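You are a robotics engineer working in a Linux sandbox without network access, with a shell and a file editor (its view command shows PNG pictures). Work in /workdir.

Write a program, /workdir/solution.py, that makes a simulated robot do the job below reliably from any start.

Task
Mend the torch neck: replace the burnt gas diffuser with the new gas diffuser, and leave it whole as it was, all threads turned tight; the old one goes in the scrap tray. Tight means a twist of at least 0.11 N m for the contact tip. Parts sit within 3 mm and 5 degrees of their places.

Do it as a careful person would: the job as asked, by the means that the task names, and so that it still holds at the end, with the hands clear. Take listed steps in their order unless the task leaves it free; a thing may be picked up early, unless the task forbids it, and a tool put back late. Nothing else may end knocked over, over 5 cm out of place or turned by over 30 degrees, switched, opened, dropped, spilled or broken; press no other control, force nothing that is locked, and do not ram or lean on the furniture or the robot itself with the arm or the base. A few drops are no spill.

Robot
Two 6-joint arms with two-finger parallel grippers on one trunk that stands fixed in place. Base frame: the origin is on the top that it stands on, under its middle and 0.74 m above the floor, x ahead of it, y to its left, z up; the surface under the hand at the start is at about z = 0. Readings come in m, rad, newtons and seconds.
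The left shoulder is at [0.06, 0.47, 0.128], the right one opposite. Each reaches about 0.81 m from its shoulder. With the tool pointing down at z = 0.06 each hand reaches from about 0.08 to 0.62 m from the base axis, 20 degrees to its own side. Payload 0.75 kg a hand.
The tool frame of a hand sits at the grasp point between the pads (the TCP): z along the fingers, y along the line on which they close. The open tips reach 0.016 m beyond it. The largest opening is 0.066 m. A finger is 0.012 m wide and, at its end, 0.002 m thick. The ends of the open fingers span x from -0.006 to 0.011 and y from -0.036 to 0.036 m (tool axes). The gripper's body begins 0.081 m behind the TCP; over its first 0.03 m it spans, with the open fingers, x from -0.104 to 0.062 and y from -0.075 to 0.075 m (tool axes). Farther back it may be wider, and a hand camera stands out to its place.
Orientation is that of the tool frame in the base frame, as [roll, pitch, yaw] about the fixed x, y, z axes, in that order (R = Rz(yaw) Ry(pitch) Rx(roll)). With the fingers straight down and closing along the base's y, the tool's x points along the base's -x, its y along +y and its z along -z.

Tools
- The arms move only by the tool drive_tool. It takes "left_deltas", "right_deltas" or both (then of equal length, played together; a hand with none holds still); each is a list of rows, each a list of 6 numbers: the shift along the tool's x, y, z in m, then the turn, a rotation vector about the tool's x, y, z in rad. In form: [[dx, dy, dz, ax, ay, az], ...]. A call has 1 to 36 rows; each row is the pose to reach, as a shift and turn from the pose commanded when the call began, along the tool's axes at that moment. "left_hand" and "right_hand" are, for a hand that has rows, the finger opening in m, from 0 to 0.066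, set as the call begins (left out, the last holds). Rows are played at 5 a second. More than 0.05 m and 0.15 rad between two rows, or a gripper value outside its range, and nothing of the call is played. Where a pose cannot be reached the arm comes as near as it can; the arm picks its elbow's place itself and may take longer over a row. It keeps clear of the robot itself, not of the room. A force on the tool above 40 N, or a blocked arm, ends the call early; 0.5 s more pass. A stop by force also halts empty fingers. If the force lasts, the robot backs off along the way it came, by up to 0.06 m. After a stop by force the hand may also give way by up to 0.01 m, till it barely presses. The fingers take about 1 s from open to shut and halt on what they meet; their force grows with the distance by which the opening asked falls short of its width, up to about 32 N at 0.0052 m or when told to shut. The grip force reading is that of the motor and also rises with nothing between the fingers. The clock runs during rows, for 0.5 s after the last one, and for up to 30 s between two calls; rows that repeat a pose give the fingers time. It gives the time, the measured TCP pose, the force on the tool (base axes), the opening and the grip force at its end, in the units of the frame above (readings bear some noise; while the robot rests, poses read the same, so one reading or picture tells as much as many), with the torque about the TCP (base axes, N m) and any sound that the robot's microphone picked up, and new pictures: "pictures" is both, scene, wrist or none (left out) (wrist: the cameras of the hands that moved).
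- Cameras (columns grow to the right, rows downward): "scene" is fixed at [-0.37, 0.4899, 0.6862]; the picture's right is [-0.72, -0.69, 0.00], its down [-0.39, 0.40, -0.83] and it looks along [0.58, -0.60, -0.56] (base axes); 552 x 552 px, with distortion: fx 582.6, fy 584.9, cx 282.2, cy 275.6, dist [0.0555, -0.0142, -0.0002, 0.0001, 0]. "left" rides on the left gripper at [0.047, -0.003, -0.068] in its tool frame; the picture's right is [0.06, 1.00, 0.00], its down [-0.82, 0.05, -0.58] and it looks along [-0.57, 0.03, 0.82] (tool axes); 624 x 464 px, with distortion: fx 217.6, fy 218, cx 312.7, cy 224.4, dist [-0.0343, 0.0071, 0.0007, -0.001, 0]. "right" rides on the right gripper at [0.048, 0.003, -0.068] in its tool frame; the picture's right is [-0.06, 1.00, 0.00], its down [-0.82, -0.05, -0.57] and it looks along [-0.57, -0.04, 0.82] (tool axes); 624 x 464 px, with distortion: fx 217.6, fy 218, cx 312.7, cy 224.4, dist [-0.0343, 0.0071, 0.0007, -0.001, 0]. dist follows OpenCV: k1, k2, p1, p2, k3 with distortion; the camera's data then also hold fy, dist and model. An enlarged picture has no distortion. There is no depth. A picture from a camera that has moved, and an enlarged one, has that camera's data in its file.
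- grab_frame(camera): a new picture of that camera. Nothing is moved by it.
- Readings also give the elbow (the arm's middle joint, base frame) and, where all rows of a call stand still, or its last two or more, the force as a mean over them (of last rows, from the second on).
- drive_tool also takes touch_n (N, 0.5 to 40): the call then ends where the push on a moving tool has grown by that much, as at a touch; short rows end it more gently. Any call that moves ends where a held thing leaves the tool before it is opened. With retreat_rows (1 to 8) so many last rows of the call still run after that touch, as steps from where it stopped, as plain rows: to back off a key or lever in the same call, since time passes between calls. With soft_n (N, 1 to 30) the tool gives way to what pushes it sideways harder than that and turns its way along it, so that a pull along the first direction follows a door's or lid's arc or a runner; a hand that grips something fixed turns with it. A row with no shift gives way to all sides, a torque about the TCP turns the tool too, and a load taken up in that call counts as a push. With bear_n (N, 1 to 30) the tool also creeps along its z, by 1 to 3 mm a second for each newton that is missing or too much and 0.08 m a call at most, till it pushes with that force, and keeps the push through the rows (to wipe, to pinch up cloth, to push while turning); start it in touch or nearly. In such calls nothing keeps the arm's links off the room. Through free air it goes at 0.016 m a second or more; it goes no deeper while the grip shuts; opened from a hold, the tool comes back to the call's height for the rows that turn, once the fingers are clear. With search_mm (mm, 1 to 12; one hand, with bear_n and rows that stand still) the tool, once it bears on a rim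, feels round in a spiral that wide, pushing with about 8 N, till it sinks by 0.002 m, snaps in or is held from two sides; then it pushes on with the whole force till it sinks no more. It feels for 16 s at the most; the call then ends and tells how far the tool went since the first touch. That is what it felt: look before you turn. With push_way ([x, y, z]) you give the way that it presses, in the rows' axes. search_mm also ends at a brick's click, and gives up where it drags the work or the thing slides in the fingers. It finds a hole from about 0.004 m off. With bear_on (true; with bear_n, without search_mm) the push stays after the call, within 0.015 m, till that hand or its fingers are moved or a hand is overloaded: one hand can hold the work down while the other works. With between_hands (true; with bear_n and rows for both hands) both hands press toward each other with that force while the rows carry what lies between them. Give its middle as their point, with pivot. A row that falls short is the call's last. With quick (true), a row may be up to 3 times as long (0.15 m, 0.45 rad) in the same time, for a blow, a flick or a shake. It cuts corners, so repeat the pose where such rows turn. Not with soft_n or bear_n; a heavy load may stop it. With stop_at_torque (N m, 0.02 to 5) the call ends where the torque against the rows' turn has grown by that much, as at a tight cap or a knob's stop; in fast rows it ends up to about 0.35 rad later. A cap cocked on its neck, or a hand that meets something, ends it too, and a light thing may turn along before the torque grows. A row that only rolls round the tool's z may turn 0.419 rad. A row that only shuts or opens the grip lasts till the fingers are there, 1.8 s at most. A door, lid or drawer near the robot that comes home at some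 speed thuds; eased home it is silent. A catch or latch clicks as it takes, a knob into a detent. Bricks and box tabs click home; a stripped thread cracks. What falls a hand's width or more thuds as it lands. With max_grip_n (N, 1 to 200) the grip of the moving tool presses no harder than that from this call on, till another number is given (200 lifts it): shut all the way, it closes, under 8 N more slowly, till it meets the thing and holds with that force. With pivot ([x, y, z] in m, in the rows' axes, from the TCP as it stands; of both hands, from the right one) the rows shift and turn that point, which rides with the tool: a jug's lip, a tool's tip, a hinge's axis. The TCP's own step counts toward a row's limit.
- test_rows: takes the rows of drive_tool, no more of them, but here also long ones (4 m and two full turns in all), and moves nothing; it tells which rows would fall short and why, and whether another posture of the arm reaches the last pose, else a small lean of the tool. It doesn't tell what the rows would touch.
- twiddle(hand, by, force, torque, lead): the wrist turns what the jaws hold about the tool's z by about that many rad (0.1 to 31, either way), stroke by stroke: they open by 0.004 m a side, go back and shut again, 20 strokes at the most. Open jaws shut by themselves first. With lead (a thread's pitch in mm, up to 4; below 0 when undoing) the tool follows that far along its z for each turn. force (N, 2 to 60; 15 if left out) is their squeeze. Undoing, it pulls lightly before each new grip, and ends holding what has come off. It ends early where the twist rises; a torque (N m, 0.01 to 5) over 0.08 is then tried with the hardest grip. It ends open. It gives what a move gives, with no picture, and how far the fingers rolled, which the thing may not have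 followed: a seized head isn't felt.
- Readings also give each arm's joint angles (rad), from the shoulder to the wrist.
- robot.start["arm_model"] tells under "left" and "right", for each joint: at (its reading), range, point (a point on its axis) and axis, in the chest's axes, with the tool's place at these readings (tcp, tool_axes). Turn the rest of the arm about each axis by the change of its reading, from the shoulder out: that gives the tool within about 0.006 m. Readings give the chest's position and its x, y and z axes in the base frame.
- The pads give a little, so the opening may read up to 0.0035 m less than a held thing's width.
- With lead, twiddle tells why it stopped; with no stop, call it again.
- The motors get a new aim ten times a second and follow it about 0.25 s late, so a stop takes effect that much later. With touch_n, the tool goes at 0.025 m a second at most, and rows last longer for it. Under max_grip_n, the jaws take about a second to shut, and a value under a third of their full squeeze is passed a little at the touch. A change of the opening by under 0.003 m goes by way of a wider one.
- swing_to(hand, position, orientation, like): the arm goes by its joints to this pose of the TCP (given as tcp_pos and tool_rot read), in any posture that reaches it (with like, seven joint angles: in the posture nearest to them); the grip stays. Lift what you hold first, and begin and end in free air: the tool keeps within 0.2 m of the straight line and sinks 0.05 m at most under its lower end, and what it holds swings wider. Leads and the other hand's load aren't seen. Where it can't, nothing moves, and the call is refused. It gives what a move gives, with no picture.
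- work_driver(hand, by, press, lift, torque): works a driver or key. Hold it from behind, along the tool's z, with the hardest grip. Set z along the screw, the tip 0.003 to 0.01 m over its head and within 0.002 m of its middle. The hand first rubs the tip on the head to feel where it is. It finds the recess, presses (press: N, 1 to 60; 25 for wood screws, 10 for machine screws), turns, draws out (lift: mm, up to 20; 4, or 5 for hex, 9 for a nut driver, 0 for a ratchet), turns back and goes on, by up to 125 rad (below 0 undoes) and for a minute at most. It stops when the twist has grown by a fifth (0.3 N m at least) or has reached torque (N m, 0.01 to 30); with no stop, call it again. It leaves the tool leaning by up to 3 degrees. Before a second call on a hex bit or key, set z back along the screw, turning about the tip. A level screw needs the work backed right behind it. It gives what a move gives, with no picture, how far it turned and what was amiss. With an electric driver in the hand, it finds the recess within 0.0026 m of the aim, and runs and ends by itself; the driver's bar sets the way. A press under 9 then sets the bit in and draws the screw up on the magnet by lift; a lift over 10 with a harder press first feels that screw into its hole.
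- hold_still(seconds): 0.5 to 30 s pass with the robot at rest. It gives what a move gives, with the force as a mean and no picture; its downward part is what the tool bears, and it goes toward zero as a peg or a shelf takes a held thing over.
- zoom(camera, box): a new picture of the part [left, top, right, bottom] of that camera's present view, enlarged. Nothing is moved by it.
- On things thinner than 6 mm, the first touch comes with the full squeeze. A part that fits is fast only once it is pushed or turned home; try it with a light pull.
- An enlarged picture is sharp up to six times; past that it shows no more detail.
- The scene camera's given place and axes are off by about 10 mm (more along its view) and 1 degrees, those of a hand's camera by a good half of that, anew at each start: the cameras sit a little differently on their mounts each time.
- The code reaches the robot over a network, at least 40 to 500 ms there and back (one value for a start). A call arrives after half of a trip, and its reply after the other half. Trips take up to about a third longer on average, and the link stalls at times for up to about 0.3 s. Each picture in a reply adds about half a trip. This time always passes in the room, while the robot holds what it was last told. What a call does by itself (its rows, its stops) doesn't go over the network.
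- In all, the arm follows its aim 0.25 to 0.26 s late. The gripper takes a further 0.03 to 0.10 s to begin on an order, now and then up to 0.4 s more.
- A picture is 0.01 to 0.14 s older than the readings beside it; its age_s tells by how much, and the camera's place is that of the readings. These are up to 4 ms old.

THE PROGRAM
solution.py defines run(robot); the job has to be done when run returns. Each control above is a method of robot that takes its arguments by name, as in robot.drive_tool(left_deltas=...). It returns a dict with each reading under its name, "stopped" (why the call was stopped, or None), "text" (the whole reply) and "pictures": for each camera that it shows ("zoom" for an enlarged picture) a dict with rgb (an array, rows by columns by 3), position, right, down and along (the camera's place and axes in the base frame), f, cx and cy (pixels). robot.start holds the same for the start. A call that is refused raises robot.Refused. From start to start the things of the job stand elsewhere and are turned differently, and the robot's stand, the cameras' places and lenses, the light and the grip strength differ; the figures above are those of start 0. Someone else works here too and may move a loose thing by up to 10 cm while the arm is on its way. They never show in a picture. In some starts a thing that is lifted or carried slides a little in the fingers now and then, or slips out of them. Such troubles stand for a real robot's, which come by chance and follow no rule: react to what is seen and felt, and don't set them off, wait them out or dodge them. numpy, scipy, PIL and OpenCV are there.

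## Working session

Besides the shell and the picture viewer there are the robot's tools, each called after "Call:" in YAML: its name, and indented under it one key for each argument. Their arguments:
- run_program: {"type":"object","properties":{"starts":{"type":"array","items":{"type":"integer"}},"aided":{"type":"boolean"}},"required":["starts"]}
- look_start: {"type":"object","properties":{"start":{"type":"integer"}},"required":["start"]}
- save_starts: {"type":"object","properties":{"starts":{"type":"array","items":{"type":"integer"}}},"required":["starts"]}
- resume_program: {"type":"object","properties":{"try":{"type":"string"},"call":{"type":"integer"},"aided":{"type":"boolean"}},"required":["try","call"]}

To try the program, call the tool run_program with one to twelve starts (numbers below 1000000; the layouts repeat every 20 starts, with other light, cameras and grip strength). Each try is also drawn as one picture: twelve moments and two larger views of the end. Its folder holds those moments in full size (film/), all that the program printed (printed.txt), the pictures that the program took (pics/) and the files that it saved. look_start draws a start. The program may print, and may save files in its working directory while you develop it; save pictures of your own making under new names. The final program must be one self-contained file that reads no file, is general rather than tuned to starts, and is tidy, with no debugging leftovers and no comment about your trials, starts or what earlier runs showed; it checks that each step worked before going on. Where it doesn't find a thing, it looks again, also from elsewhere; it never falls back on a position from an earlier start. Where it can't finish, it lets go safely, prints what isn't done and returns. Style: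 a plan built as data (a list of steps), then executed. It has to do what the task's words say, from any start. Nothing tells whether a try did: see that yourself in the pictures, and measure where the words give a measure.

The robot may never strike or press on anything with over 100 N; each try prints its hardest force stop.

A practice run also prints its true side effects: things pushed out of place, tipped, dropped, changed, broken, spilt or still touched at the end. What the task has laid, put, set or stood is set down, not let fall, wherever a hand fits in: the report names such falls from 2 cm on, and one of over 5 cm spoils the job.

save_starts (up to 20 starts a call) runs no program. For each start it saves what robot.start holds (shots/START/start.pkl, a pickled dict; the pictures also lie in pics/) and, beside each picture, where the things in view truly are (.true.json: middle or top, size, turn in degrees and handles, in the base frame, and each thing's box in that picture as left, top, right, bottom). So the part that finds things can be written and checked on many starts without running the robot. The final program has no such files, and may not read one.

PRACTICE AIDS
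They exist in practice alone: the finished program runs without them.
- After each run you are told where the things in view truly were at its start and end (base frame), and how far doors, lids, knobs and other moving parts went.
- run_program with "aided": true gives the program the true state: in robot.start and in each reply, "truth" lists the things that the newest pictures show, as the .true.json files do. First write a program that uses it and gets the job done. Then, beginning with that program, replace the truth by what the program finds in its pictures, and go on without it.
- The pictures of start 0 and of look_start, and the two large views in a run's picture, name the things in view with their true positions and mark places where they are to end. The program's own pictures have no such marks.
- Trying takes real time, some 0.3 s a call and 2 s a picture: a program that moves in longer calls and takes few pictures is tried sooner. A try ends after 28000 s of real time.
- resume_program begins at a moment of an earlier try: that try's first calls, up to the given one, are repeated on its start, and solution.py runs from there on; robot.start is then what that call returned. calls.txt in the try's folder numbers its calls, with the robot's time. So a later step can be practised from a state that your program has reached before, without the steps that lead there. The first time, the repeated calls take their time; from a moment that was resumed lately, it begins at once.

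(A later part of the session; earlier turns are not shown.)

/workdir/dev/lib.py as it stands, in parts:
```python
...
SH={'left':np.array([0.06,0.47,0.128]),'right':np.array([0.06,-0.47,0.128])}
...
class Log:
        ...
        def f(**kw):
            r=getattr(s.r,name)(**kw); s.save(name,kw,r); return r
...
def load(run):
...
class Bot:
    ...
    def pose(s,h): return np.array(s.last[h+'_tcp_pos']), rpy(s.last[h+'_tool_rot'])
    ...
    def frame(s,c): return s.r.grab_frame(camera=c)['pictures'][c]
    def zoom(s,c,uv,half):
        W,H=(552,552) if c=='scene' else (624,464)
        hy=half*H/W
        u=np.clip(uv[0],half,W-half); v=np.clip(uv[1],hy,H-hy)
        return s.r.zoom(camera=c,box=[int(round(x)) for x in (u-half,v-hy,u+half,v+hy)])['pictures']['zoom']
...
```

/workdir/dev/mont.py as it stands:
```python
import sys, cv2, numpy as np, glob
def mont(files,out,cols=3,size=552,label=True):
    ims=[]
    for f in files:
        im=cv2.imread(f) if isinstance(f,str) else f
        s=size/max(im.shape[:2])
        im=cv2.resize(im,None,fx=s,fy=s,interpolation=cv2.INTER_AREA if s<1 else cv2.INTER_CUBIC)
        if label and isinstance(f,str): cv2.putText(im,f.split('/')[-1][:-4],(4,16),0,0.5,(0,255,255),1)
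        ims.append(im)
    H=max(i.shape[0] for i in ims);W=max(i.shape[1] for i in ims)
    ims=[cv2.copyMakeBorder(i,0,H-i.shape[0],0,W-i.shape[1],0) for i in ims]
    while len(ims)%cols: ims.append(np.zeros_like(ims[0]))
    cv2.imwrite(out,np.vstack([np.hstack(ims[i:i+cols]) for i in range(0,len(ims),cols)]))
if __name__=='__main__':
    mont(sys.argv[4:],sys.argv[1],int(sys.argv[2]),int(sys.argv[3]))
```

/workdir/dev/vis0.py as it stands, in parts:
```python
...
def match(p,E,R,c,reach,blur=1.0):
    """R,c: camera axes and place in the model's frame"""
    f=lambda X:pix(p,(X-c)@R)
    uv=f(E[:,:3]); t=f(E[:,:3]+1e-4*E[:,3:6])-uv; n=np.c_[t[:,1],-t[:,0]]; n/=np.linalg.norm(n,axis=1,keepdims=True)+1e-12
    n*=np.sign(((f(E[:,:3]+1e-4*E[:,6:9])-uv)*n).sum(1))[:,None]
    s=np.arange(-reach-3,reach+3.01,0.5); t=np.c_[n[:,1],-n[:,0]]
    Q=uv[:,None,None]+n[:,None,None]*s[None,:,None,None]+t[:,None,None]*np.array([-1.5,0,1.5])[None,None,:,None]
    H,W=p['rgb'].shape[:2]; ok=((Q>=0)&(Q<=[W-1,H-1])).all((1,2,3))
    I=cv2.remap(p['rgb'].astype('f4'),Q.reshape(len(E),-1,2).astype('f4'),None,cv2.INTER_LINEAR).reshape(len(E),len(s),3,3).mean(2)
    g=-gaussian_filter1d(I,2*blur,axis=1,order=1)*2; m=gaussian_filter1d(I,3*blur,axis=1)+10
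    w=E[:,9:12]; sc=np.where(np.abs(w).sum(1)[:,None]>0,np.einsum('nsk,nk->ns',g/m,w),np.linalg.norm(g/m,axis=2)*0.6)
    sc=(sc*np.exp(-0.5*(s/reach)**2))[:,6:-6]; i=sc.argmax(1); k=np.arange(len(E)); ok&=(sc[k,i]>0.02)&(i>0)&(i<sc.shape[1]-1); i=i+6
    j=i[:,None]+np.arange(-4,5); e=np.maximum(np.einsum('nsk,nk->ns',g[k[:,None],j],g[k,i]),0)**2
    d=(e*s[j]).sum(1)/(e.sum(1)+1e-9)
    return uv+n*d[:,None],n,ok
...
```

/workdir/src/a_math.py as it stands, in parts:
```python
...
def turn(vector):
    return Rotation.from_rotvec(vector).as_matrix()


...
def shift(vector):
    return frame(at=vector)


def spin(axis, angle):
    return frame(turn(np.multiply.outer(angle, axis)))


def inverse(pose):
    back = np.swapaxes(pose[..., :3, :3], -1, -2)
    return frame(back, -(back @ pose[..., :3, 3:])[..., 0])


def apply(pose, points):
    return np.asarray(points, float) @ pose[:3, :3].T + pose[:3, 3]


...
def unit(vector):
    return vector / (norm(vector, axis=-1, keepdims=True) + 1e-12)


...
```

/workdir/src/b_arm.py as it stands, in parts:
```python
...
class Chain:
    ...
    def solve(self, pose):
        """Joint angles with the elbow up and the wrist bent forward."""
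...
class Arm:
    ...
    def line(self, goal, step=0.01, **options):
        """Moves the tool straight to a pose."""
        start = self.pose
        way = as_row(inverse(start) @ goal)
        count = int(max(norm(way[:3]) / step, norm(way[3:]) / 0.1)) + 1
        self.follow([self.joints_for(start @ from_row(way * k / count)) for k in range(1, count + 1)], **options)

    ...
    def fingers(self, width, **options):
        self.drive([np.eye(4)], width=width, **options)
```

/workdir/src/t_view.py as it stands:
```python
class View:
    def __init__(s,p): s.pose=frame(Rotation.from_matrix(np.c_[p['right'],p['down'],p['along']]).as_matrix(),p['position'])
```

View /workdir/dev/a.png

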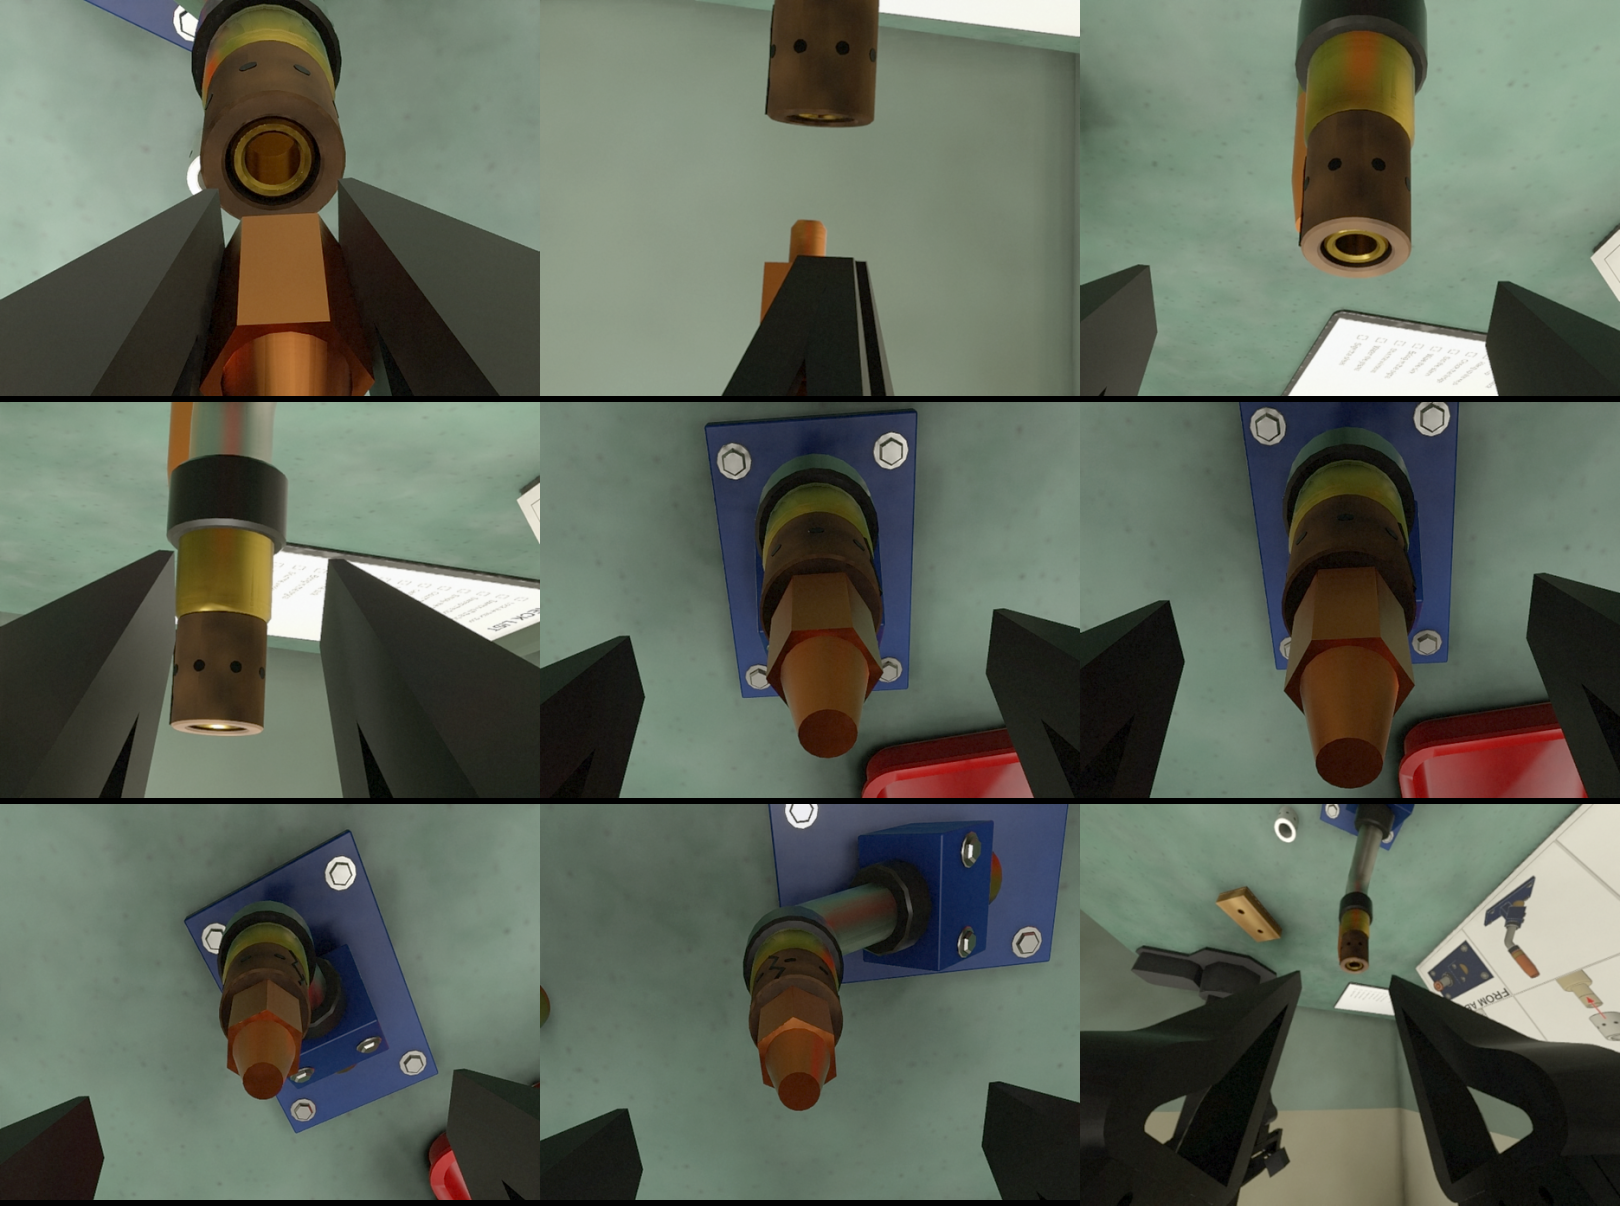

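```bash
cd /workdir/src; rm -f t_view.py; cat > c_solid.py <<'E'


# ---------------------------------------------------------------- solids
# A solid is a function that gives the signed distance of points from it.

def box(pose, half):
    back = inverse(pose)

    def distance(points):
        out = np.abs(apply(back, points)) - half
        return norm(np.maximum(out, 0), axis=-1) + np.minimum(out.max(-1), 0)
    return distance


def rod(a, b, radius):
    a, along = np.asarray(a, float), np.subtract(b, a)

    def distance(points):
        share = np.clip((points - a) @ along / (along @ along), 0, 1)
        return norm(points - a - share[..., None] * along, axis=-1) - radius
    return distance


def drum(pose, radius, height):
    back = inverse(pose)

    def distance(points):
        local = apply(back, points)
        out = np.stack([norm(local[..., :2], axis=-1) - radius, np.abs(local[..., 2] - height / 2) - height / 2], -1)
        return norm(np.maximum(out, 0), axis=-1) + np.minimum(out.max(-1), 0)
    return distance


def placed(pose, solid):
    back = inverse(pose)
    return lambda points: solid(apply(back, points))


def union(solids):
    solids = list(solids)
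    return lambda points: np.min([solid(points) for solid in solids], axis=0)


def fingers_solid(width):
    """The two wedge-shaped fingers, in the tool frame."""
    def distance(points):
        x, y, back = points[..., 0], np.abs(points[..., 1]) - width / 2, FINGER_END - points[..., 2]
        return np.max([-back, -y, x - 0.005 - 0.38 * back, -x - 0.005 - 0.38 * back, y - 0.002 - 0.72 * back], axis=0)
    return distance
E
cat > d_fit.py <<'E'


# ---------------------------------------------------------------- fitting edge models to pictures
# An edge point is a row of: place, direction along the edge, direction out of the thing, and its
# tint, which says how log RGB changes from outside to inside.

RED, BLUE, YELLOW = np.array([1, -.7, -.3]), np.array([-.3, -.7, 1]), np.array([.7, .3, -1])
BRIGHT, DARK, EITHER = np.array([.4, .4, .2]), np.array([-.4, -.4, -.2]), np.zeros(3)


class View:
    """A picture and its camera."""

    def __init__(self, picture):
        self.rgb = picture['rgb'].astype('f4')
        axes = np.c_[picture['right'], picture['down'], picture['along']]
        self.pose = frame(Rotation.from_matrix(axes).as_matrix(), picture['position'])
        self.f = np.array([picture['f'], picture.get('fy', picture['f'])])
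        self.centre = np.array([picture['cx'], picture['cy']])
        self.dist = np.array(picture.get('dist', np.zeros(5)), float)
        self.size = np.array(self.rgb.shape[1::-1])
        self.screen = []    # solids of the own hand that hide things

    def pixels(self, points):
        local = (points - self.pose[:3, 3]) @ self.pose[:3, :3]
        x, y = np.moveaxis(np.clip(local[..., :2] / np.maximum(local[..., 2:], 1e-3), -3, 3), -1, 0)
        k1, k2, p1, p2, _ = self.dist
        r2 = x * x + y * y
        swell = 1 + k1 * r2 + k2 * r2 * r2
        return self.centre + self.f * np.stack([x * swell + 2 * p1 * x * y + p2 * (r2 + 2 * x * x),
                                                y * swell + p1 * (r2 + 2 * y * y) + 2 * p2 * x * y], -1)

    def on_level(self, pixels, height):
        """Where the rays through these pixels meet a level plane."""
        flat = (np.reshape(pixels, (-1, 1, 2)) - self.centre) / self.f
        flat = cv2.undistortPoints(flat, np.eye(3), self.dist)[:, 0]
        rays = np.c_[flat, np.ones(len(flat))] @ self.pose[:3, :3].T
        return self.pose[:3, 3] + rays * (height - self.pose[2, 3]) / np.minimum(rays[:, 2:], -1e-3)

    def shows(self, pixels, margin=0):
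        return ((pixels >= margin) & (pixels <= self.size - 1 - margin)).all(-1)

    def sample(self, image, pixels):
        index = np.clip(np.rint(pixels).astype(int), 0, self.size - 1)
        return image[index[..., 1], index[..., 0]]

    def clear(self, points, solids=()):
        """Which points have a free line of sight."""
        solids = [*solids, *self.screen]
        way = self.pose[:3, 3] - points
        length = norm(way, axis=-1, keepdims=True)
        steps = np.cumsum(np.minimum(0.0006 * 1.15 ** np.arange(50), 0.004))
        steps = np.c_[np.minimum(steps, length), np.maximum(length - np.arange(0.05, 0.12, 0.004), steps[0])]
        probes = points[:, None] + unit(way)[:, None] * steps[..., None]
        return (union(solids)(probes) > -2e-4).all(1) if solids else np.ones(len(points), bool)


def edge_points(places, along, outward, tint):
    return np.hstack([np.broadcast_to(part, places.shape) for part in (places, along, outward, tint)])


def edge_line(a, b, outward, tint, count):
    a, b = np.array(a, float), np.array(b, float)
    return edge_points(a + np.outer((np.arange(count) + .5) / count, b - a), unit(b - a), outward, tint)


def circle(count):
    angles = np.arange(count) * 2 * np.pi / count
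    return np.c_[np.cos(angles), np.sin(angles), np.zeros(count)]


class Shape:
    """A thing as the cameras see it: its edges from a given eye, and the solid that hides them."""

    def __init__(self, edges, solid):
        self.edges, self.solid = edges, solid

    def __add__(self, other):
        return Shape(lambda eye: np.vstack([self.edges(eye), other.edges(eye)]), union([self.solid, other.solid]))

    def at(self, pose):
        def edges(eye):
            rows = self.edges(apply(inverse(pose), eye))
            turned = rows[:, 3:9].reshape(-1, 2, 3) @ pose[:3, :3].T
            return np.c_[apply(pose, rows[:, :3]), turned.reshape(-1, 6), rows[:, 9:]]
        return Shape(edges, placed(pose, self.solid))


def turned_shape(profile, count=36):
    """A turned part. Its profile runs out along the bottom, up, and in along the top, as rows of
    radius (mm), height (mm), the tint of the face that follows, and the tint of the ring itself
    where the faces on both sides of it show (None: no edge is seen there)."""
    corners = np.array([row[:2] for row in profile]) * 1e-3
    runs = unit(np.diff(corners, axis=0))
    normals, radial = np.c_[runs[:, 1], -runs[:, 0]], circle(count)
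    lift = lambda pair, spokes=radial: pair[0] * spokes + pair[1] * Z

    def edges(eye):
        rows = []
        for i in range(1, len(corners) - 1):
            ring = lift(corners[i])
            before, after = (np.sum(unit(eye - ring) * lift(normals[k]), 1) for k in (i - 1, i))
            outward = lift(unit(normals[i - 1] + normals[i]))
            for mask, out, tint in (((before > 0.05) & (after < 0), outward, profile[i - 1][2]),
                                    ((before < 0) & (after > 0.05), outward, profile[i][2]),
                                    ((before > 0.15) & (after > 0.15), lift(runs[i]), profile[i][3])):
                if tint is not None:
                    rows.append(edge_points(ring, np.cross(Z, radial), out, tint)[mask])
        for (r0, z0), (r1, z1), row in zip(corners, corners[1:], profile):
            slant = (r0 + (r1 - r0) * (eye[2] - z0) / max(z1 - z0, 1e-6)) / max(norm(eye[:2]), 1e-6)
            if z1 - z0 > 0.004 and abs(slant) < 1 and row[2] is not None:
                for side in (1, -1):
                    spoke = turn(Z * (np.arctan2(eye[1], eye[0]) + side * np.arccos(slant))) @ X
                    rows.append(edge_line(lift((r0, z0), spoke), lift((r1, z1), spoke), spoke, row[2],
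                                          int(min(4 + 350 * (z1 - z0), 18))))
        return np.vstack(rows)

    low, top = corners[:, 1].argmin(), corners[:, 1].argmax()
    low = np.flatnonzero(corners[:, 1] == corners[low, 1])[-1]
    heights = corners[low:top + 1, 1] + 1e-7 * np.arange(top + 1 - low)

    def solid(points):
        z = points[..., 2]
        radius = np.interp(z, heights, corners[low:top + 1, 0])
        return np.max([norm(points[..., :2], axis=-1) - radius, heights[0] - z, z - heights[-1]], axis=0)
    return Shape(edges, solid)


class Outline:
    """The edge points of a shape that one view can show, and their normals in the picture."""

    def __init__(self, view, shape, pose, others=()):
        shape = shape.at(pose)
        rows = shape.edges(view.pose[:3, 3])
        rows = rows[view.shows(view.pixels(rows[:, :3]), 3)]
        rows = rows[view.clear(rows[:, :3], [shape.solid, *others])]
        self.view, self.points, self.tints = view, rows[:, :3], rows[:, 9:]
        self.pixels = view.pixels(self.points)
        along, out = (view.pixels(self.points + 1e-4 * rows[:, k:k + 3]) - self.pixels for k in (3, 6))
        self.normals = unit(along[:, ::-1] * [1, -1])
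        self.normals *= np.sign(np.sum(self.normals * out, 1))[:, None]

    def offsets(self, motions):
        """How far (px) each motion of the shape takes each point along its normal."""
        moved = self.points @ np.swapaxes(motions[:, :3, :3], 1, 2) + motions[:, None, :3, 3]
        return np.sum((self.view.pixels(moved) - self.pixels) * self.normals, -1)

    def contrast(self, motions, scale):
        """For each motion, how well the tints agree with the picture blurred to a scale (px)."""
        image = cv2.GaussianBlur(np.log(self.view.rgb + 10), (0, 0), 0.6 * scale)
        moved = self.view.pixels(self.points @ np.swapaxes(motions[:, :3, :3], 1, 2) + motions[:, None, :3, 3])
        step = (self.view.sample(image, moved - scale * self.normals)
                - self.view.sample(image, moved + scale * self.normals))
        agreement = np.where(self.tints.any(1), np.sum(step * self.tints, -1), 0.15 * np.abs(step).sum(-1))
        return (np.tanh(agreement / 0.25) * self.view.shows(moved)).sum(-1)

    def match(self, reach):
        """The offset (px) to the best edge within reach of each point, and whether there is one."""
        across = np.arange(-reach - 3, reach + 3.01, 0.5)
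        grid = (self.pixels[:, None, None] + self.normals[:, None, None] * across[:, None, None]
                + (self.normals[:, ::-1] * [1, -1])[:, None, None] * np.array([-1.5, 0, 1.5])[:, None])
        strips = cv2.remap(self.view.rgb, grid.reshape(len(grid), -1, 2).astype('f4'), None, cv2.INTER_LINEAR,
                           borderMode=cv2.BORDER_REPLICATE).reshape(*grid.shape[:3], 3).mean(2)
        slope = -2 * gaussian_filter1d(strips, 2, axis=1, order=1)
        relative = slope / (gaussian_filter1d(strips, 3, axis=1) + 10)
        strength = np.where(self.tints.any(1)[:, None], np.einsum('nsk,nk->ns', relative, self.tints),
                            0.5 * norm(relative, axis=2))
        strength = (strength * np.exp(-0.5 * (across / reach) ** 2))[:, 6:-6]
        each, best = np.arange(len(grid)), strength.argmax(1)
        found = (strength[each, best] > 0.025) & (best > 0) & (best < strength.shape[1] - 1)
        near = best[:, None] + 6 + np.arange(-4, 5)
        weight = np.maximum(np.einsum('nsk,nk->ns', slope[each[:, None], near], slope[each, best + 6]), 0) ** 2
        return (weight * across[near]).sum(1) / (weight.sum(1) + 1e-9), found


class Fit:
    """The pose of a shape in some views, starting from a guess.

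    The guess may be off by `spread`: one sigma of shift along, and turn about, the axes of the frame
    `pivot`. `support` is the share of the shape's edge points that were found where the fit puts them."""

    def __init__(self, views, shape, guess, pivot, spread, others=(), search=True):
        self.views, self.shape, self.guess, self.others = views, shape, guess, others
        self.pivot, self.spread = pivot, np.array(spread, float)
        starts = self.search() if search else [np.zeros(6)]
        self.support, self.count, self.x = max((self.polish(x) for x in starts), key=lambda result: result[0])
        self.pose = self.motion(self.x) @ guess

    def motion(self, x):
        row = x * self.spread
        return self.pivot @ frame(turn(row[..., 3:]), row[..., :3]) @ inverse(self.pivot)

    def outlines(self, x):
        found = [Outline(view, self.shape, self.motion(x) @ self.guess, self.others) for view in self.views]
        return [outline for outline in found if len(outline.points)]

    def slopes(self, outline, x):
        return outline.offsets(self.motion(x + 1e-3 * np.eye(6)) @ inverse(self.motion(x))).T / 1e-3

    def search(self):
        """Random search from coarse to fine in the first view; gives the best few distinct poses."""
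        random = np.random.default_rng(0)
        outline = Outline(self.views[0], self.shape, self.guess, self.others)
        if len(outline.points) < 10:
            return [np.zeros(6)]
        slopes = self.slopes(outline, np.zeros(6))
        metric = slopes.T @ slopes / len(slopes)
        scale = max(np.sqrt(np.trace(metric)) / 4, 1.5)
        crowd = np.vstack([np.zeros(6), 1.3 * random.normal(size=(1500, 6))])
        for step in range(int(np.log(scale / 1.2) / 0.35) + 3):
            score = outline.contrast(self.motion(crowd), scale) / len(slopes) - 0.004 * (crowd ** 2).sum(1)
            crowd, best = crowd[np.argsort(-score)], []
            while len(crowd) and len(best) < 12:
                best.append(crowd[0])
                apart = crowd - crowd[0]
                crowd = crowd[np.sum(apart @ metric * apart, 1) > scale ** 2]
            noise = np.linalg.cholesky(np.linalg.inv(4 * metric / scale ** 2 + 2 * np.eye(6)))
            parents = np.repeat(best, 120 // (1 + np.arange(len(best))), axis=0)
            crowd = np.vstack([best, parents + random.normal(size=parents.shape) @ noise.T])
            scale = max(scale * 0.7, 1.2)
        return best[:3]

    def polish(self, x):
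        widest = min(view.f[0] for view in self.views)
        for reach in (4, 3, 2):
            outlines = self.outlines(x)
            if not outlines:
                return 0, 0, x
            matches = [o.match(reach * (o.view.f[0] / widest) ** (0.3 * (reach - 1.5))) for o in outlines]
            miss, found = (np.concatenate(part) for part in zip(*matches))
            slopes = np.vstack([self.slopes(outline, x) for outline in outlines])
            change = np.zeros(6)
            for sigma in np.geomspace(reach, 0.6, 6):
                weight = 0.5 * found / (1 + ((miss - slopes @ change) / sigma) ** 2) ** 2 / max(sigma, 1) ** 2
                change = np.linalg.solve(slopes.T @ (slopes * weight[:, None]) + np.eye(6), slopes.T @ (weight * miss) - x)
            x = x + change
        hits = found * np.exp(-0.5 * ((miss - slopes @ change) / 0.8) ** 2)
        return hits.sum() / max(len(hits), 20), len(hits), x
E
cat > e_parts.py <<'E'


# ---------------------------------------------------------------- the things of the job
# The torch's frame lies on the table under its upright end, with y toward its foot plate.
# A part's frame lies at its foot, with z along its axis.

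FINGER_END = 0.016
G = dict(cr=13.0, c0=116., c1=132., kr=10.4, k1=150., ur=5.6, u1=173.5, ut=5.3, hole=3.9,
         dr=10., dh=24., dt=9.8, di=6.4, db=10.,
         sr=13.4, sz=55.6, st=10.45, si=8.37, sh=78., sb=10.6, tr=3.52, nr=6., h0=8., h1=28., th=42., hr=7.,
         px=40., py=59.7, pc=55., bx=30., by=47.8, br=6.4, bz=9.,
         xa=5., xb=-5., zb=16., ft=1.6, bbx=-7.3, bby=2., ox=1.4, oy=13.7, gap=-0.1, ix=1.4, iy=0.)


def stand_shape():
    def edges(eye):
        rows, half, middle = [], np.array([G['px'], G['py'], 0]) * 1e-3, Y * G['pc'] * 1e-3
        for out in (X, -X, Y, -Y):
            centre, run = middle + out * half, 0.95 * np.cross(Z, out) * half
            centre = centre + Z * (0 if (eye - centre) @ out > 0 else 0.0077)
            rows.append(edge_line(centre - run, centre + run, out, BLUE, 14))
        for corner in ((1, 1), (1, -1), (-1, 1), (-1, -1)):
            bolt = middle + np.array([G['bx'] * corner[0], G['by'] * corner[1], G['bz']]) * 1e-3
            rows.append(edge_points(bolt + G['br'] * 1e-3 * circle(10), np.cross(Z, circle(10)), circle(10), (.8, .4, -.4)))
        return np.vstack(rows)
    return Shape(edges, union([box(shift([0, 0.05, 0.047]) @ spin(X, np.pi / 4), [0.025, 0.022, 0.018]),
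                               rod([0, 0, 0.1], [0, 0.068, 0.028], 0.013), rod([0, 0, 0.1], [0, 0, 0.12], 0.011)]))


def neck_shape():
    return turned_shape([(0, G['c0'], None, None), (G['cr'], G['c0'], DARK, None), (G['cr'], G['c1'], DARK, None),
                         (G['kr'], G['c1'], YELLOW, -YELLOW), (G['kr'], G['k1'], YELLOW, None), (0, G['k1'], None, None)])


def stud_shape():
    return turned_shape([(0, G['k1'], None, None), (G['ur'], G['k1'], YELLOW, None), (G['ur'], G['u1'], YELLOW, None),
                         (G['hole'], G['u1'], YELLOW, BRIGHT), (G['hole'], 165, None, None)], 24)


def diffuser_shape(tint):
    return turned_shape([(G['di'], 0, tint, None), (G['dr'], 0, tint, EITHER), (G['dr'], G['dh'], tint, EITHER),
                         (G['di'], G['dh'], BRIGHT, BRIGHT), (G['di'], 0, None, None)])


def shroud_shape():
    return turned_shape([(G['sb'], 0, None, None), (G['sr'], 0, RED, None), (G['sr'], G['sz'], RED, None),
                         (G['st'], G['sh'], RED, None), (G['si'], G['sh'], BRIGHT, BRIGHT), (G['si'], 60, None, None)])


def tip_shape():
    cone = turned_shape([(0, G['h1'], None, None), (G['nr'], G['h1'], RED, None), (G['tr'], G['th'], RED, EITHER),
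                         (0, G['th'], None, None)], 24)
    stub = turned_shape([(0, 0, RED, None), (3.2, 0, RED, EITHER), (3.2, G['h0'], None, None), (0, G['h0'], None, None)], 12)
    corners, flats = circle(6) * G['hr'] * 1e-3 / np.cos(np.pi / 6), circle(12)[1::2]
    low, high = Z * G['h0'] * 1e-3, Z * G['h1'] * 1e-3

    def edges(eye):
        rows = [np.zeros((0, 12))]
        facing = np.sum(unit(eye - corners - high) * flats, 1)
        for k, (a, b, flat) in enumerate(zip(corners, np.roll(corners, -1, 0), flats)):
            if facing[k] > 0.05:
                rows.append(edge_line(a + low, b + low, -Z, EITHER, 5))
            if facing[k] > 0.05 or eye[2] > high[2]:
                rows.append(edge_line(a + high, b + high, flat + Z, EITHER if facing[k] > 0 else RED, 5))
            if max(facing[k], facing[k - 1]) > 0.05:
                rows.append(edge_line(a + low, a + high, np.cross(Z, a) if min(facing[k], facing[k - 1]) > 0 else a,
                                      EITHER if min(facing[k], facing[k - 1]) > 0 else RED, 7))
        return np.vstack(rows)

    def solid(points):
        return np.max([(points @ flats.T).max(-1) - G['hr'] * 1e-3, low[2] - points[..., 2], points[..., 2] - high[2]], axis=0)
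    return Shape(edges, solid) + cone + stub


def fingers_shape(width):
    rows = []
    for side in (1, -1):
        at = lambda x, y, z: np.array([x, side * ((width * 1e3 + G['gap']) / 2 + y), z]) * 1e-3
        front, back, outer = at(G['xa'], 0, 16), at(G['xb'], 0, G['zb']), at(G['xa'], G['ft'], 16)
        rows += [edge_line(front, back, -side * Y, DARK, 12), edge_line(front, outer, X + Z, DARK, 3),
                 edge_line(back, at(G['xb'] + G['bbx'], G['bby'], G['zb'] - 20), -side * Y, DARK, 16),
                 edge_line(outer, at(G['xa'] + G['ox'], G['ft'] + G['oy'], -4), side * Y, DARK, 16)]
    return Shape(lambda eye: np.vstack(rows), lambda points: np.ones(points.shape[:-1]))
E
cd /workdir/dev; cat > core.py <<'E'
import glob, sys, pickle, time
from lib import load, Log, SH, orient, azim, rpy, truth
from mont import mont
for _f in sorted(glob.glob('/workdir/src/[a-z]_*.py')): exec(compile(open(_f).read(),_f,'exec'))
np.set_printoptions(precision=3, suppress=True, linewidth=200)
def picture(view,k=1): return cv2.resize((255*(view.rgb[:,:,::-1]/255.)**0.6).astype('uint8'),None,fx=k,fy=k,interpolation=cv2.INTER_CUBIC)
def draw(view,shape,pose,k=1,im=None,others=(),text=''):
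    im=picture(view,k) if im is None else im; o=Outline(view,shape,pose,others)
    if len(o.points):
        m,ok=o.match(2)
        for (u,v),g in zip((o.pixels+.5)*k-.5,ok&(abs(m)<1)): cv2.circle(im,(int(u*16),int(v*16)),20,(0,255,255) if g else (255,0,255),-1,cv2.LINE_AA,4)
    cv2.putText(im,text,(4,18),0,0.6,(255,255,0),2); return im
def pics(run):
    L=load(glob.glob(f'/workdir/runs/{run:03d}_*')[0]); return L
E
cat > t.py <<'E'
from core import *
L=pics(13); print([(n,nm,kw.get('camera')) for n,nm,kw,r in L if r['pictures']])
L8=pics(8); print([(n,kw.get('camera')) for n,nm,kw,r in L8 if r['pictures']])
T=shift([0.24,-0.06,0]); ims=[]
def V(e): return View(list(e[3]['pictures'].values())[0])
base=stand_shape()+neck_shape()+diffuser_shape(RED).at(shift(Z*0.15))
P=[e for e in L if e[3]['pictures'] and e[1]!='start']
for a,b in zip(P,P[1:]):
    if a[1]=='grab_frame' and b[1]=='zoom' and a[2]['camera']==b[2]['camera']:
        vs=[V(a),V(b)]; t=time.time(); f=Fit(vs,base+stud_shape(),T,vs[0].pose,[.007]*3+[.035]*3); print(a[0],f.support,f.count,f.x,time.time()-t)
        ims+=[draw(v,f.shape,f.pose) for v in vs]
mont(ims[:8],'a.png',4,420)
E
python t.py
```

```text
[(2, 'zoom', 'right'), (3, 'grab_frame', 'right'), (4, 'grab_frame', 'left'), (5, 'zoom', 'left'), (6, 'grab_frame', 'left'), (7, 'zoom', 'left'), (11, 'zoom', 'left'), (13, 'zoom', 'left'), (18, 'grab_frame', 'left'), (19, 'zoom', 'left'), (23, 'grab_frame', 'left'), (24, 'zoom', 'left')]
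[(15, 'scene'), (29, 'right'), (30, 'right'), (36, 'right'), (37, 'right'), (48, 'right'), (49, 'right'), (60, 'right'), (61, 'right'), (72, 'right'), (73, 'right'), (83, 'right'), (84, 'right'), (85, 'left'), (86, 'left'), (97, 'right'), (98, 'right'), (99, 'left'), (100, 'left')]Traceback (most recent call last):
  File "/workdir/dev/t.py", line 10, in <module>
    vs=[V(a),V(b)]; t=time.time(); f=Fit(vs,base+stud_shape(),T,vs[0].pose,[.007]*3+[.035]*3); print(a[0],f.support,f.count,f.x,time.time()-t)
                                     ~~~^^^^^^^^^^^^^^^^^^^^^^^^^^^^^^^^^^^^^^^^^^^^^^^^^^^^^
  File "/workdir/src/d_fit.py", line 185, in __init__
    starts = self.search() if search else [np.zeros(6)]
             ~~~~~~~~~~~^^
  File "/workdir/src/d_fit.py", line 203, in search
    outline = Outline(self.views[0], self.shape, self.guess, self.others)
  File "/workdir/src/d_fit.py", line 136, in __init__
    rows = rows[view.clear(rows[:, :3], [shape.solid, *others])]
                ~~~~~~~~~~^^^^^^^^^^^^^^^^^^^^^^^^^^^^^^^^^^^^^
  File "/workdir/src/d_fit.py", line 55, in clear
    return (union(solids)(probes) > -2e-4).all(1) if solids else np.ones(len(points), bool)
            ~~~~~~~~~~~~~^^^^^^^^
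  File "/workdir/src/c_solid.py", line 41, in <lambda>
    return lambda points: np.min([solid(points) for solid in solids], axis=0)
                                  ~~~~~^^^^^^^^
  File "/workdir/src/c_solid.py", line 36, in <lambda>
    return lambda points: solid(apply(back, points))
                          ~~~~~^^^^^^^^^^^^^^^^^^^^^
  File "/workdir/src/c_solid.py", line 41, in <lambda>
    return lambda points: np.min([solid(points) for solid in solids], axis=0)
                                  ~~~~~^^^^^^^^
  File "/workdir/src/c_solid.py", line 41, in <lambda>
    return lambda points: np.min([solid(points) for solid in solids], axis=0)
                                  ~~~~~^^^^^^^^
  File "/workdir/src/c_solid.py", line 36, in <lambda>
    return lambda points: solid(apply(back, points))
                          ~~~~~^^^^^^^^^^^^^^^^^^^^^
  File "/workdir/src/d_fit.py", line 124, in solid
    radius = np.interp(z, heights, corners[low:top + 1, 0])
    return interp_func(x, xp, fp, left, right)
ValueError: array of sample points is empty
```

View /workdir/dev/a.png

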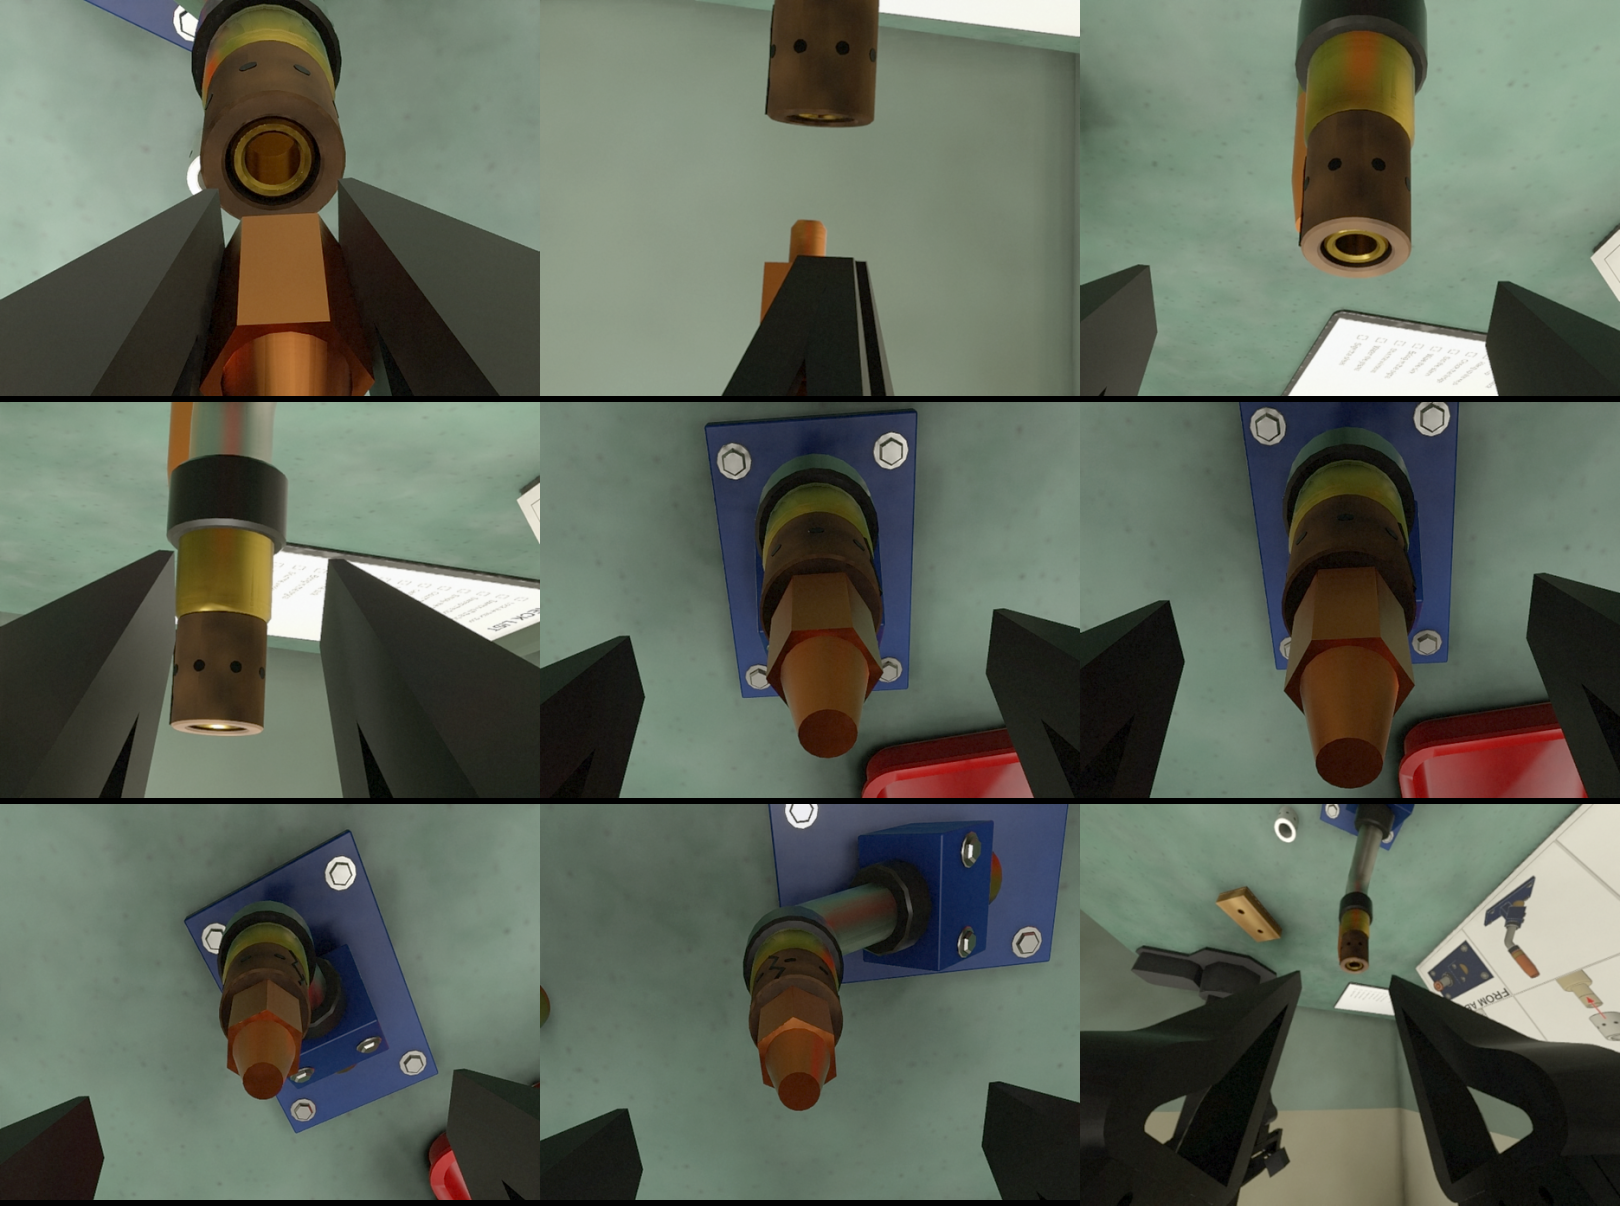

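```bash
cd /workdir/src; python - <<'E'
s=open('d_fit.py').read()
a=s.index("    low, top = corners[:, 1].argmin()"); b=s.index("    return Shape(edges, solid)\n",a)
s=s[:a]+'''    def solid(points):
        section = np.stack([norm(points[..., :2], axis=-1), points[..., 2]], -1)
        return (section @ normals.T - np.sum(corners[:-1] * normals, 1)).max(-1)
'''+s[b:]
s=s.replace("Its profile runs out","Its convex profile runs out")
open('d_fit.py','w').write(s)
s=open('e_parts.py').read()
a=s.index("    return turned_shape([(0, G['c0']"); b=s.index("def stud_shape")
s=s[:a]+'''    return (turned_shape([(0, G['c0'], None, None), (G['cr'], G['c0'], DARK, None), (G['cr'], G['c1'], DARK, None), (0, G['c1'], None, None)])
            + turned_shape([(0, G['k0'], None, None), (G['kr'], G['k0'], YELLOW, None), (G['kr'], G['k1'], YELLOW, None), (0, G['k1'], None, None)]))


'''+s[b:]
s=s.replace("c1=132.,","c1=132., k0=132.,")
open('e_parts.py','w').write(s)
E
cd ../dev; python t.py | tail -n +3
```

```text
4 0.620190633057113 300 [-0.634  0.491  0.205 -0.457 -0.544  0.099] 0.40742015838623047
6 0.5981508380200914 381 [-0.597  0.573  0.237 -0.379 -0.578  0.088] 0.4138333797454834
18 0.5289215170899076 457 [-0.412  0.269  0.255 -0.656 -0.54   0.098] 0.45708799362182617
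23 0.49387165160984925 422 [-0.676  0.285  0.246 -0.707 -0.247 -0.02 ] 0.420957088470459
```

```bash
cd /workdir; cat > solution.py <<'E'
import sys; sys.path.insert(0,'/workdir/dev')
from core import *
def run(robot):
    r=Log(robot); A={h:Arm(r,h) for h in ('left','right')}; down=spin(Y,np.pi)
    for x in (0.26,0.08):
        for h,a in A.items(): a.line(shift([x,0.14*np.sign(a.chain.shoulder[1]),0.335])@down,step=0.03)
        for h in A: r.grab_frame(camera=h)
    for h,a in A.items():
        for w in (0.05,0.012):
            a.fingers(w); r.zoom(camera=h,box=[312-90,215-67,312+90,215+67])
    r.grab_frame(camera='scene')
E
```

```text
(no output)
```

Call:
run_program:
  starts: [0,1,2,3,4,5,6,7,8,9]
  aided: true

```text
start 0: the program ran to its end; ended at 27 s after 17 calls; force stops 0; side effects: none; picture: runs/017_start0/film.png
truly, at the start (base frame, m): gas diffuser middle [0.087, 0.031, 0.012], turned 157.0 degrees; contact tip middle [0.19, -0.06, 0.187], turned -90.0 degrees; gas shroud middle [0.19, -0.06, 0.171], turned -90.0 degrees; scrap tray top [0.14, 0.156, 0.004], turned -63.0 degrees; leaflet middle [0.368, -0.056, 0.133], turned -95.0 degrees; scrap tray middle [0.14, 0.156, 0.015], turned -63.0 degrees; clipboard middle [0.47, -0.5, 0.009], turned -86.0 degrees; tip block middle [0.189, -0.285, 0.01], turned -92.0 degrees
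truly, at the end (base frame, m): gas diffuser middle [0.087, 0.031, 0.012], turned 157.0 degrees; gas shroud middle [0.19, -0.06, 0.171], turned -90.0 degrees; scrap tray top [0.14, 0.156, 0.004], turned -63.0 degrees; scrap tray middle [0.14, 0.156, 0.015], turned -63.0 degrees; tip block middle [0.189, -0.285, 0.01], turned -92.0 degrees; leaflet middle [0.368, -0.056, 0.133], turned -95.0 degrees

start 1: the program ran to its end; ended at 28 s after 17 calls; force stops 0; side effects: none; picture: runs/017_start1/film.png
truly, at the start (base frame, m): gas diffuser middle [0.17, -0.079, 0.012], turned -43.0 degrees; gas shroud middle [0.24, -0.06, 0.171], turned -90.0 degrees; scrap tray top [0.164, 0.15, 0.004], turned -83.0 degrees; clipboard middle [0.52, -0.5, 0.009], turned -86.0 degrees; tip block middle [0.124, -0.232, 0.01], turned -55.0 degrees
truly, at the end (base frame, m): gas diffuser middle [0.17, -0.079, 0.012], turned -43.0 degrees; gas shroud middle [0.24, -0.06, 0.171], turned -90.0 degrees; scrap tray top [0.164, 0.15, 0.004], turned -83.0 degrees; scrap tray middle [0.164, 0.15, 0.015], turned -83.0 degrees; tip block middle [0.124, -0.232, 0.01], turned -55.0 degrees

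start 2: the program ran to its end; ended at 25 s after 17 calls; force stops 0; side effects: none; picture: runs/017_start2/film.png
truly, at the start (base frame, m): gas diffuser middle [0.118, -0.215, 0.012], turned 131.0 degrees; contact tip middle [0.29, -0.01, 0.187], turned -90.0 degrees; gas shroud middle [0.29, -0.01, 0.171], turned -90.0 degrees; scrap tray top [0.254, 0.243, 0.004], turned -106.0 degrees; scrap tray middle [0.254, 0.243, 0.015], turned -106.0 degrees; tip block middle [0.357, -0.241, 0.01], turned -83.0 degrees; clipboard middle [0.57, -0.45, 0.009], turned -86.0 degrees
truly, at the end (base frame, m): gas diffuser middle [0.118, -0.215, 0.012], turned 131.0 degrees; gas shroud middle [0.29, -0.01, 0.171], turned -90.0 degrees; scrap tray top [0.254, 0.243, 0.004], turned -106.0 degrees; scrap tray middle [0.254, 0.243, 0.015], turned -106.0 degrees; tip block middle [0.357, -0.241, 0.01], turned -83.0 degrees

start 3: the program ran to its end; ended at 22 s after 17 calls; force stops 0; side effects: none; picture: runs/017_start3/film.png
truly, at the start (base frame, m): gas diffuser middle [0.195, -0.118, 0.012], turned -118.0 degrees; contact tip middle [0.24, -0.06, 0.187], turned -90.0 degrees; gas shroud middle [0.24, -0.06, 0.171], turned -90.0 degrees; scrap tray top [0.234, 0.196, 0.004], turned -97.0 degrees; leaflet middle [0.427, -0.129, 0.133], turned -89.0 degrees; scrap tray middle [0.234, 0.196, 0.015], turned -97.0 degrees; tip block middle [0.061, -0.279, 0.01], turned -114.0 degrees
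truly, at the end (base frame, m): gas diffuser middle [0.195, -0.118, 0.012], turned -118.0 degrees; gas shroud middle [0.24, -0.06, 0.171], turned -90.0 degrees; scrap tray top [0.234, 0.196, 0.004], turned -97.0 degrees; tip block middle [0.061, -0.279, 0.01], turned -114.0 degrees; scrap tray middle [0.234, 0.196, 0.015], turned -97.0 degrees; leaflet middle [0.427, -0.129, 0.133], turned -89.0 degrees

start 4: the program ran to its end; ended at 27 s after 17 calls; force stops 0; side effects: none; picture: runs/017_start4/film.png
truly, at the start (base frame, m): gas diffuser middle [0.167, -0.071, 0.012], turned 136.0 degrees; gas shroud middle [0.19, 0.04, 0.171], turned -90.0 degrees; scrap tray top [0.074, 0.166, 0.004], turned -130.0 degrees; clipboard middle [0.47, -0.4, 0.009], turned -86.0 degrees; scrap tray middle [0.074, 0.166, 0.015], turned -130.0 degrees; leaflet middle [0.482, -0.041, 0.133], turned -93.0 degrees
truly, at the end (base frame, m): gas diffuser middle [0.167, -0.071, 0.012], turned 136.0 degrees; contact tip middle [0.19, 0.04, 0.187], turned -90.0 degrees; gas shroud middle [0.19, 0.04, 0.171], turned -90.0 degrees; scrap tray top [0.074, 0.166, 0.004], turned -130.0 degrees; tip block middle [0.068, -0.115, 0.01], turned -63.0 degrees; scrap tray middle [0.074, 0.166, 0.015], turned -130.0 degrees

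start 5: the program ran to its end; ended at 22 s after 17 calls; force stops 0; side effects: none; picture: runs/017_start5/film.png
truly, at the start (base frame, m): gas diffuser middle [0.019, -0.242, 0.012], turned -170.0 degrees; gas shroud middle [0.09, -0.06, 0.171], turned -90.0 degrees; scrap tray top [0.052, 0.17, 0.004], turned -98.0 degrees; tip block middle [0.064, -0.341, 0.01], turned -96.0 degrees; clipboard middle [0.37, -0.5, 0.009], turned -86.0 degrees
truly, at the end (base frame, m): gas diffuser middle [0.019, -0.242, 0.012], turned -170.0 degrees; contact tip middle [0.09, -0.06, 0.187], turned -90.0 degrees; gas shroud middle [0.09, -0.06, 0.171], turned -90.0 degrees; scrap tray top [0.052, 0.17, 0.004], turned -98.0 degrees; scrap tray middle [0.052, 0.17, 0.015], turned -98.0 degrees; leaflet middle [0.326, 0.033, 0.133], turned -104.0 degrees; tip block middle [0.064, -0.341, 0.01], turned -96.0 degrees

start 6: the program ran to its end; ended at 24 s after 17 calls; force stops 0; side effects: none; picture: runs/017_start6/film.png
truly, at the start (base frame, m): gas diffuser middle [0.185, -0.097, 0.012], turned -70.0 degrees; gas shroud middle [0.19, -0.01, 0.171], turned -90.0 degrees; scrap tray top [0.089, 0.209, 0.004], turned -59.0 degrees; leaflet middle [0.417, -0.001, 0.133], turned -103.0 degrees; clipboard middle [0.47, -0.45, 0.009], turned -86.0 degrees; tip block middle [0.136, -0.289, 0.01], turned -75.0 degrees; scrap tray middle [0.089, 0.209, 0.015], turned -59.0 degrees
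truly, at the end (base frame, m): gas diffuser middle [0.185, -0.097, 0.012], turned -70.0 degrees; gas shroud middle [0.19, -0.01, 0.171], turned -90.0 degrees; scrap tray top [0.089, 0.209, 0.004], turned -59.0 degrees; scrap tray middle [0.089, 0.209, 0.015], turned -59.0 degrees; tip block middle [0.136, -0.289, 0.01], turned -75.0 degrees; leaflet middle [0.417, -0.001, 0.133], turned -103.0 degrees

start 7: the program ran to its end; ended at 24 s after 17 calls; force stops 0; side effects: none; picture: runs/017_start7/film.png
truly, at the start (base frame, m): gas diffuser middle [0.301, 0.107, 0.012], turned -116.0 degrees; gas shroud middle [0.24, 0.04, 0.171], turned -90.0 degrees; scrap tray top [0.148, 0.288, 0.004], turned -101.0 degrees; scrap tray middle [0.148, 0.288, 0.015], turned -101.0 degrees; leaflet middle [0.469, 0.087, 0.133], turned -78.0 degrees; clipboard middle [0.52, -0.4, 0.009], turned -86.0 degrees
truly, at the end (base frame, m): gas diffuser middle [0.301, 0.107, 0.012], turned -116.0 degrees; contact tip middle [0.24, 0.04, 0.187], turned -90.0 degrees; gas shroud middle [0.24, 0.04, 0.171], turned -90.0 degrees; scrap tray top [0.148, 0.288, 0.004], turned -101.0 degrees; scrap tray middle [0.148, 0.288, 0.015], turned -101.0 degrees; tip block middle [0.222, -0.108, 0.01], turned -81.0 degrees

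start 8: the program ran to its end; ended at 24 s after 17 calls; force stops 0; side effects: none; picture: runs/017_start8/film.png
truly, at the start (base frame, m): gas diffuser middle [0.12, -0.065, 0.012], turned -33.0 degrees; gas shroud middle [0.14, -0.01, 0.171], turned -90.0 degrees; scrap tray top [0.08, 0.194, 0.004], turned -86.0 degrees; leaflet middle [0.379, 0.101, 0.133], turned -90.0 degrees; clipboard middle [0.42, -0.45, 0.009], turned -86.0 degrees; scrap tray middle [0.08, 0.194, 0.015], turned -86.0 degrees
truly, at the end (base frame, m): gas diffuser middle [0.12, -0.065, 0.012], turned -33.0 degrees; contact tip middle [0.14, -0.01, 0.187], turned -90.0 degrees; gas shroud middle [0.14, -0.01, 0.171], turned -90.0 degrees; scrap tray top [0.08, 0.194, 0.004], turned -86.0 degrees; tip block middle [0.085, -0.172, 0.01], turned -53.0 degrees; scrap tray middle [0.08, 0.194, 0.015], turned -86.0 degrees; leaflet middle [0.379, 0.101, 0.133], turned -90.0 degrees

start 9: the program ran to its end; ended at 23 s after 17 calls; force stops 0; side effects: none; picture: runs/017_start9/film.png
truly, at the start (base frame, m): gas diffuser middle [0.199, -0.113, 0.012], turned 75.0 degrees; contact tip middle [0.34, -0.06, 0.187], turned -90.0 degrees; gas shroud middle [0.34, -0.06, 0.171], turned -90.0 degrees; scrap tray top [0.294, 0.186, 0.004], turned -73.0 degrees; tip block middle [0.177, -0.24, 0.01], turned -97.0 degrees; leaflet middle [0.552, 0.006, 0.133], turned -73.0 degrees; scrap tray middle [0.294, 0.186, 0.015], turned -73.0 degrees
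truly, at the end (base frame, m): gas diffuser middle [0.199, -0.113, 0.012], turned 75.0 degrees; gas shroud middle [0.34, -0.06, 0.171], turned -90.0 degrees; scrap tray top [0.294, 0.186, 0.004], turned -73.0 degrees; tip block middle [0.177, -0.24, 0.01], turned -97.0 degrees; scrap tray middle [0.294, 0.186, 0.015], turned -73.0 degrees
```

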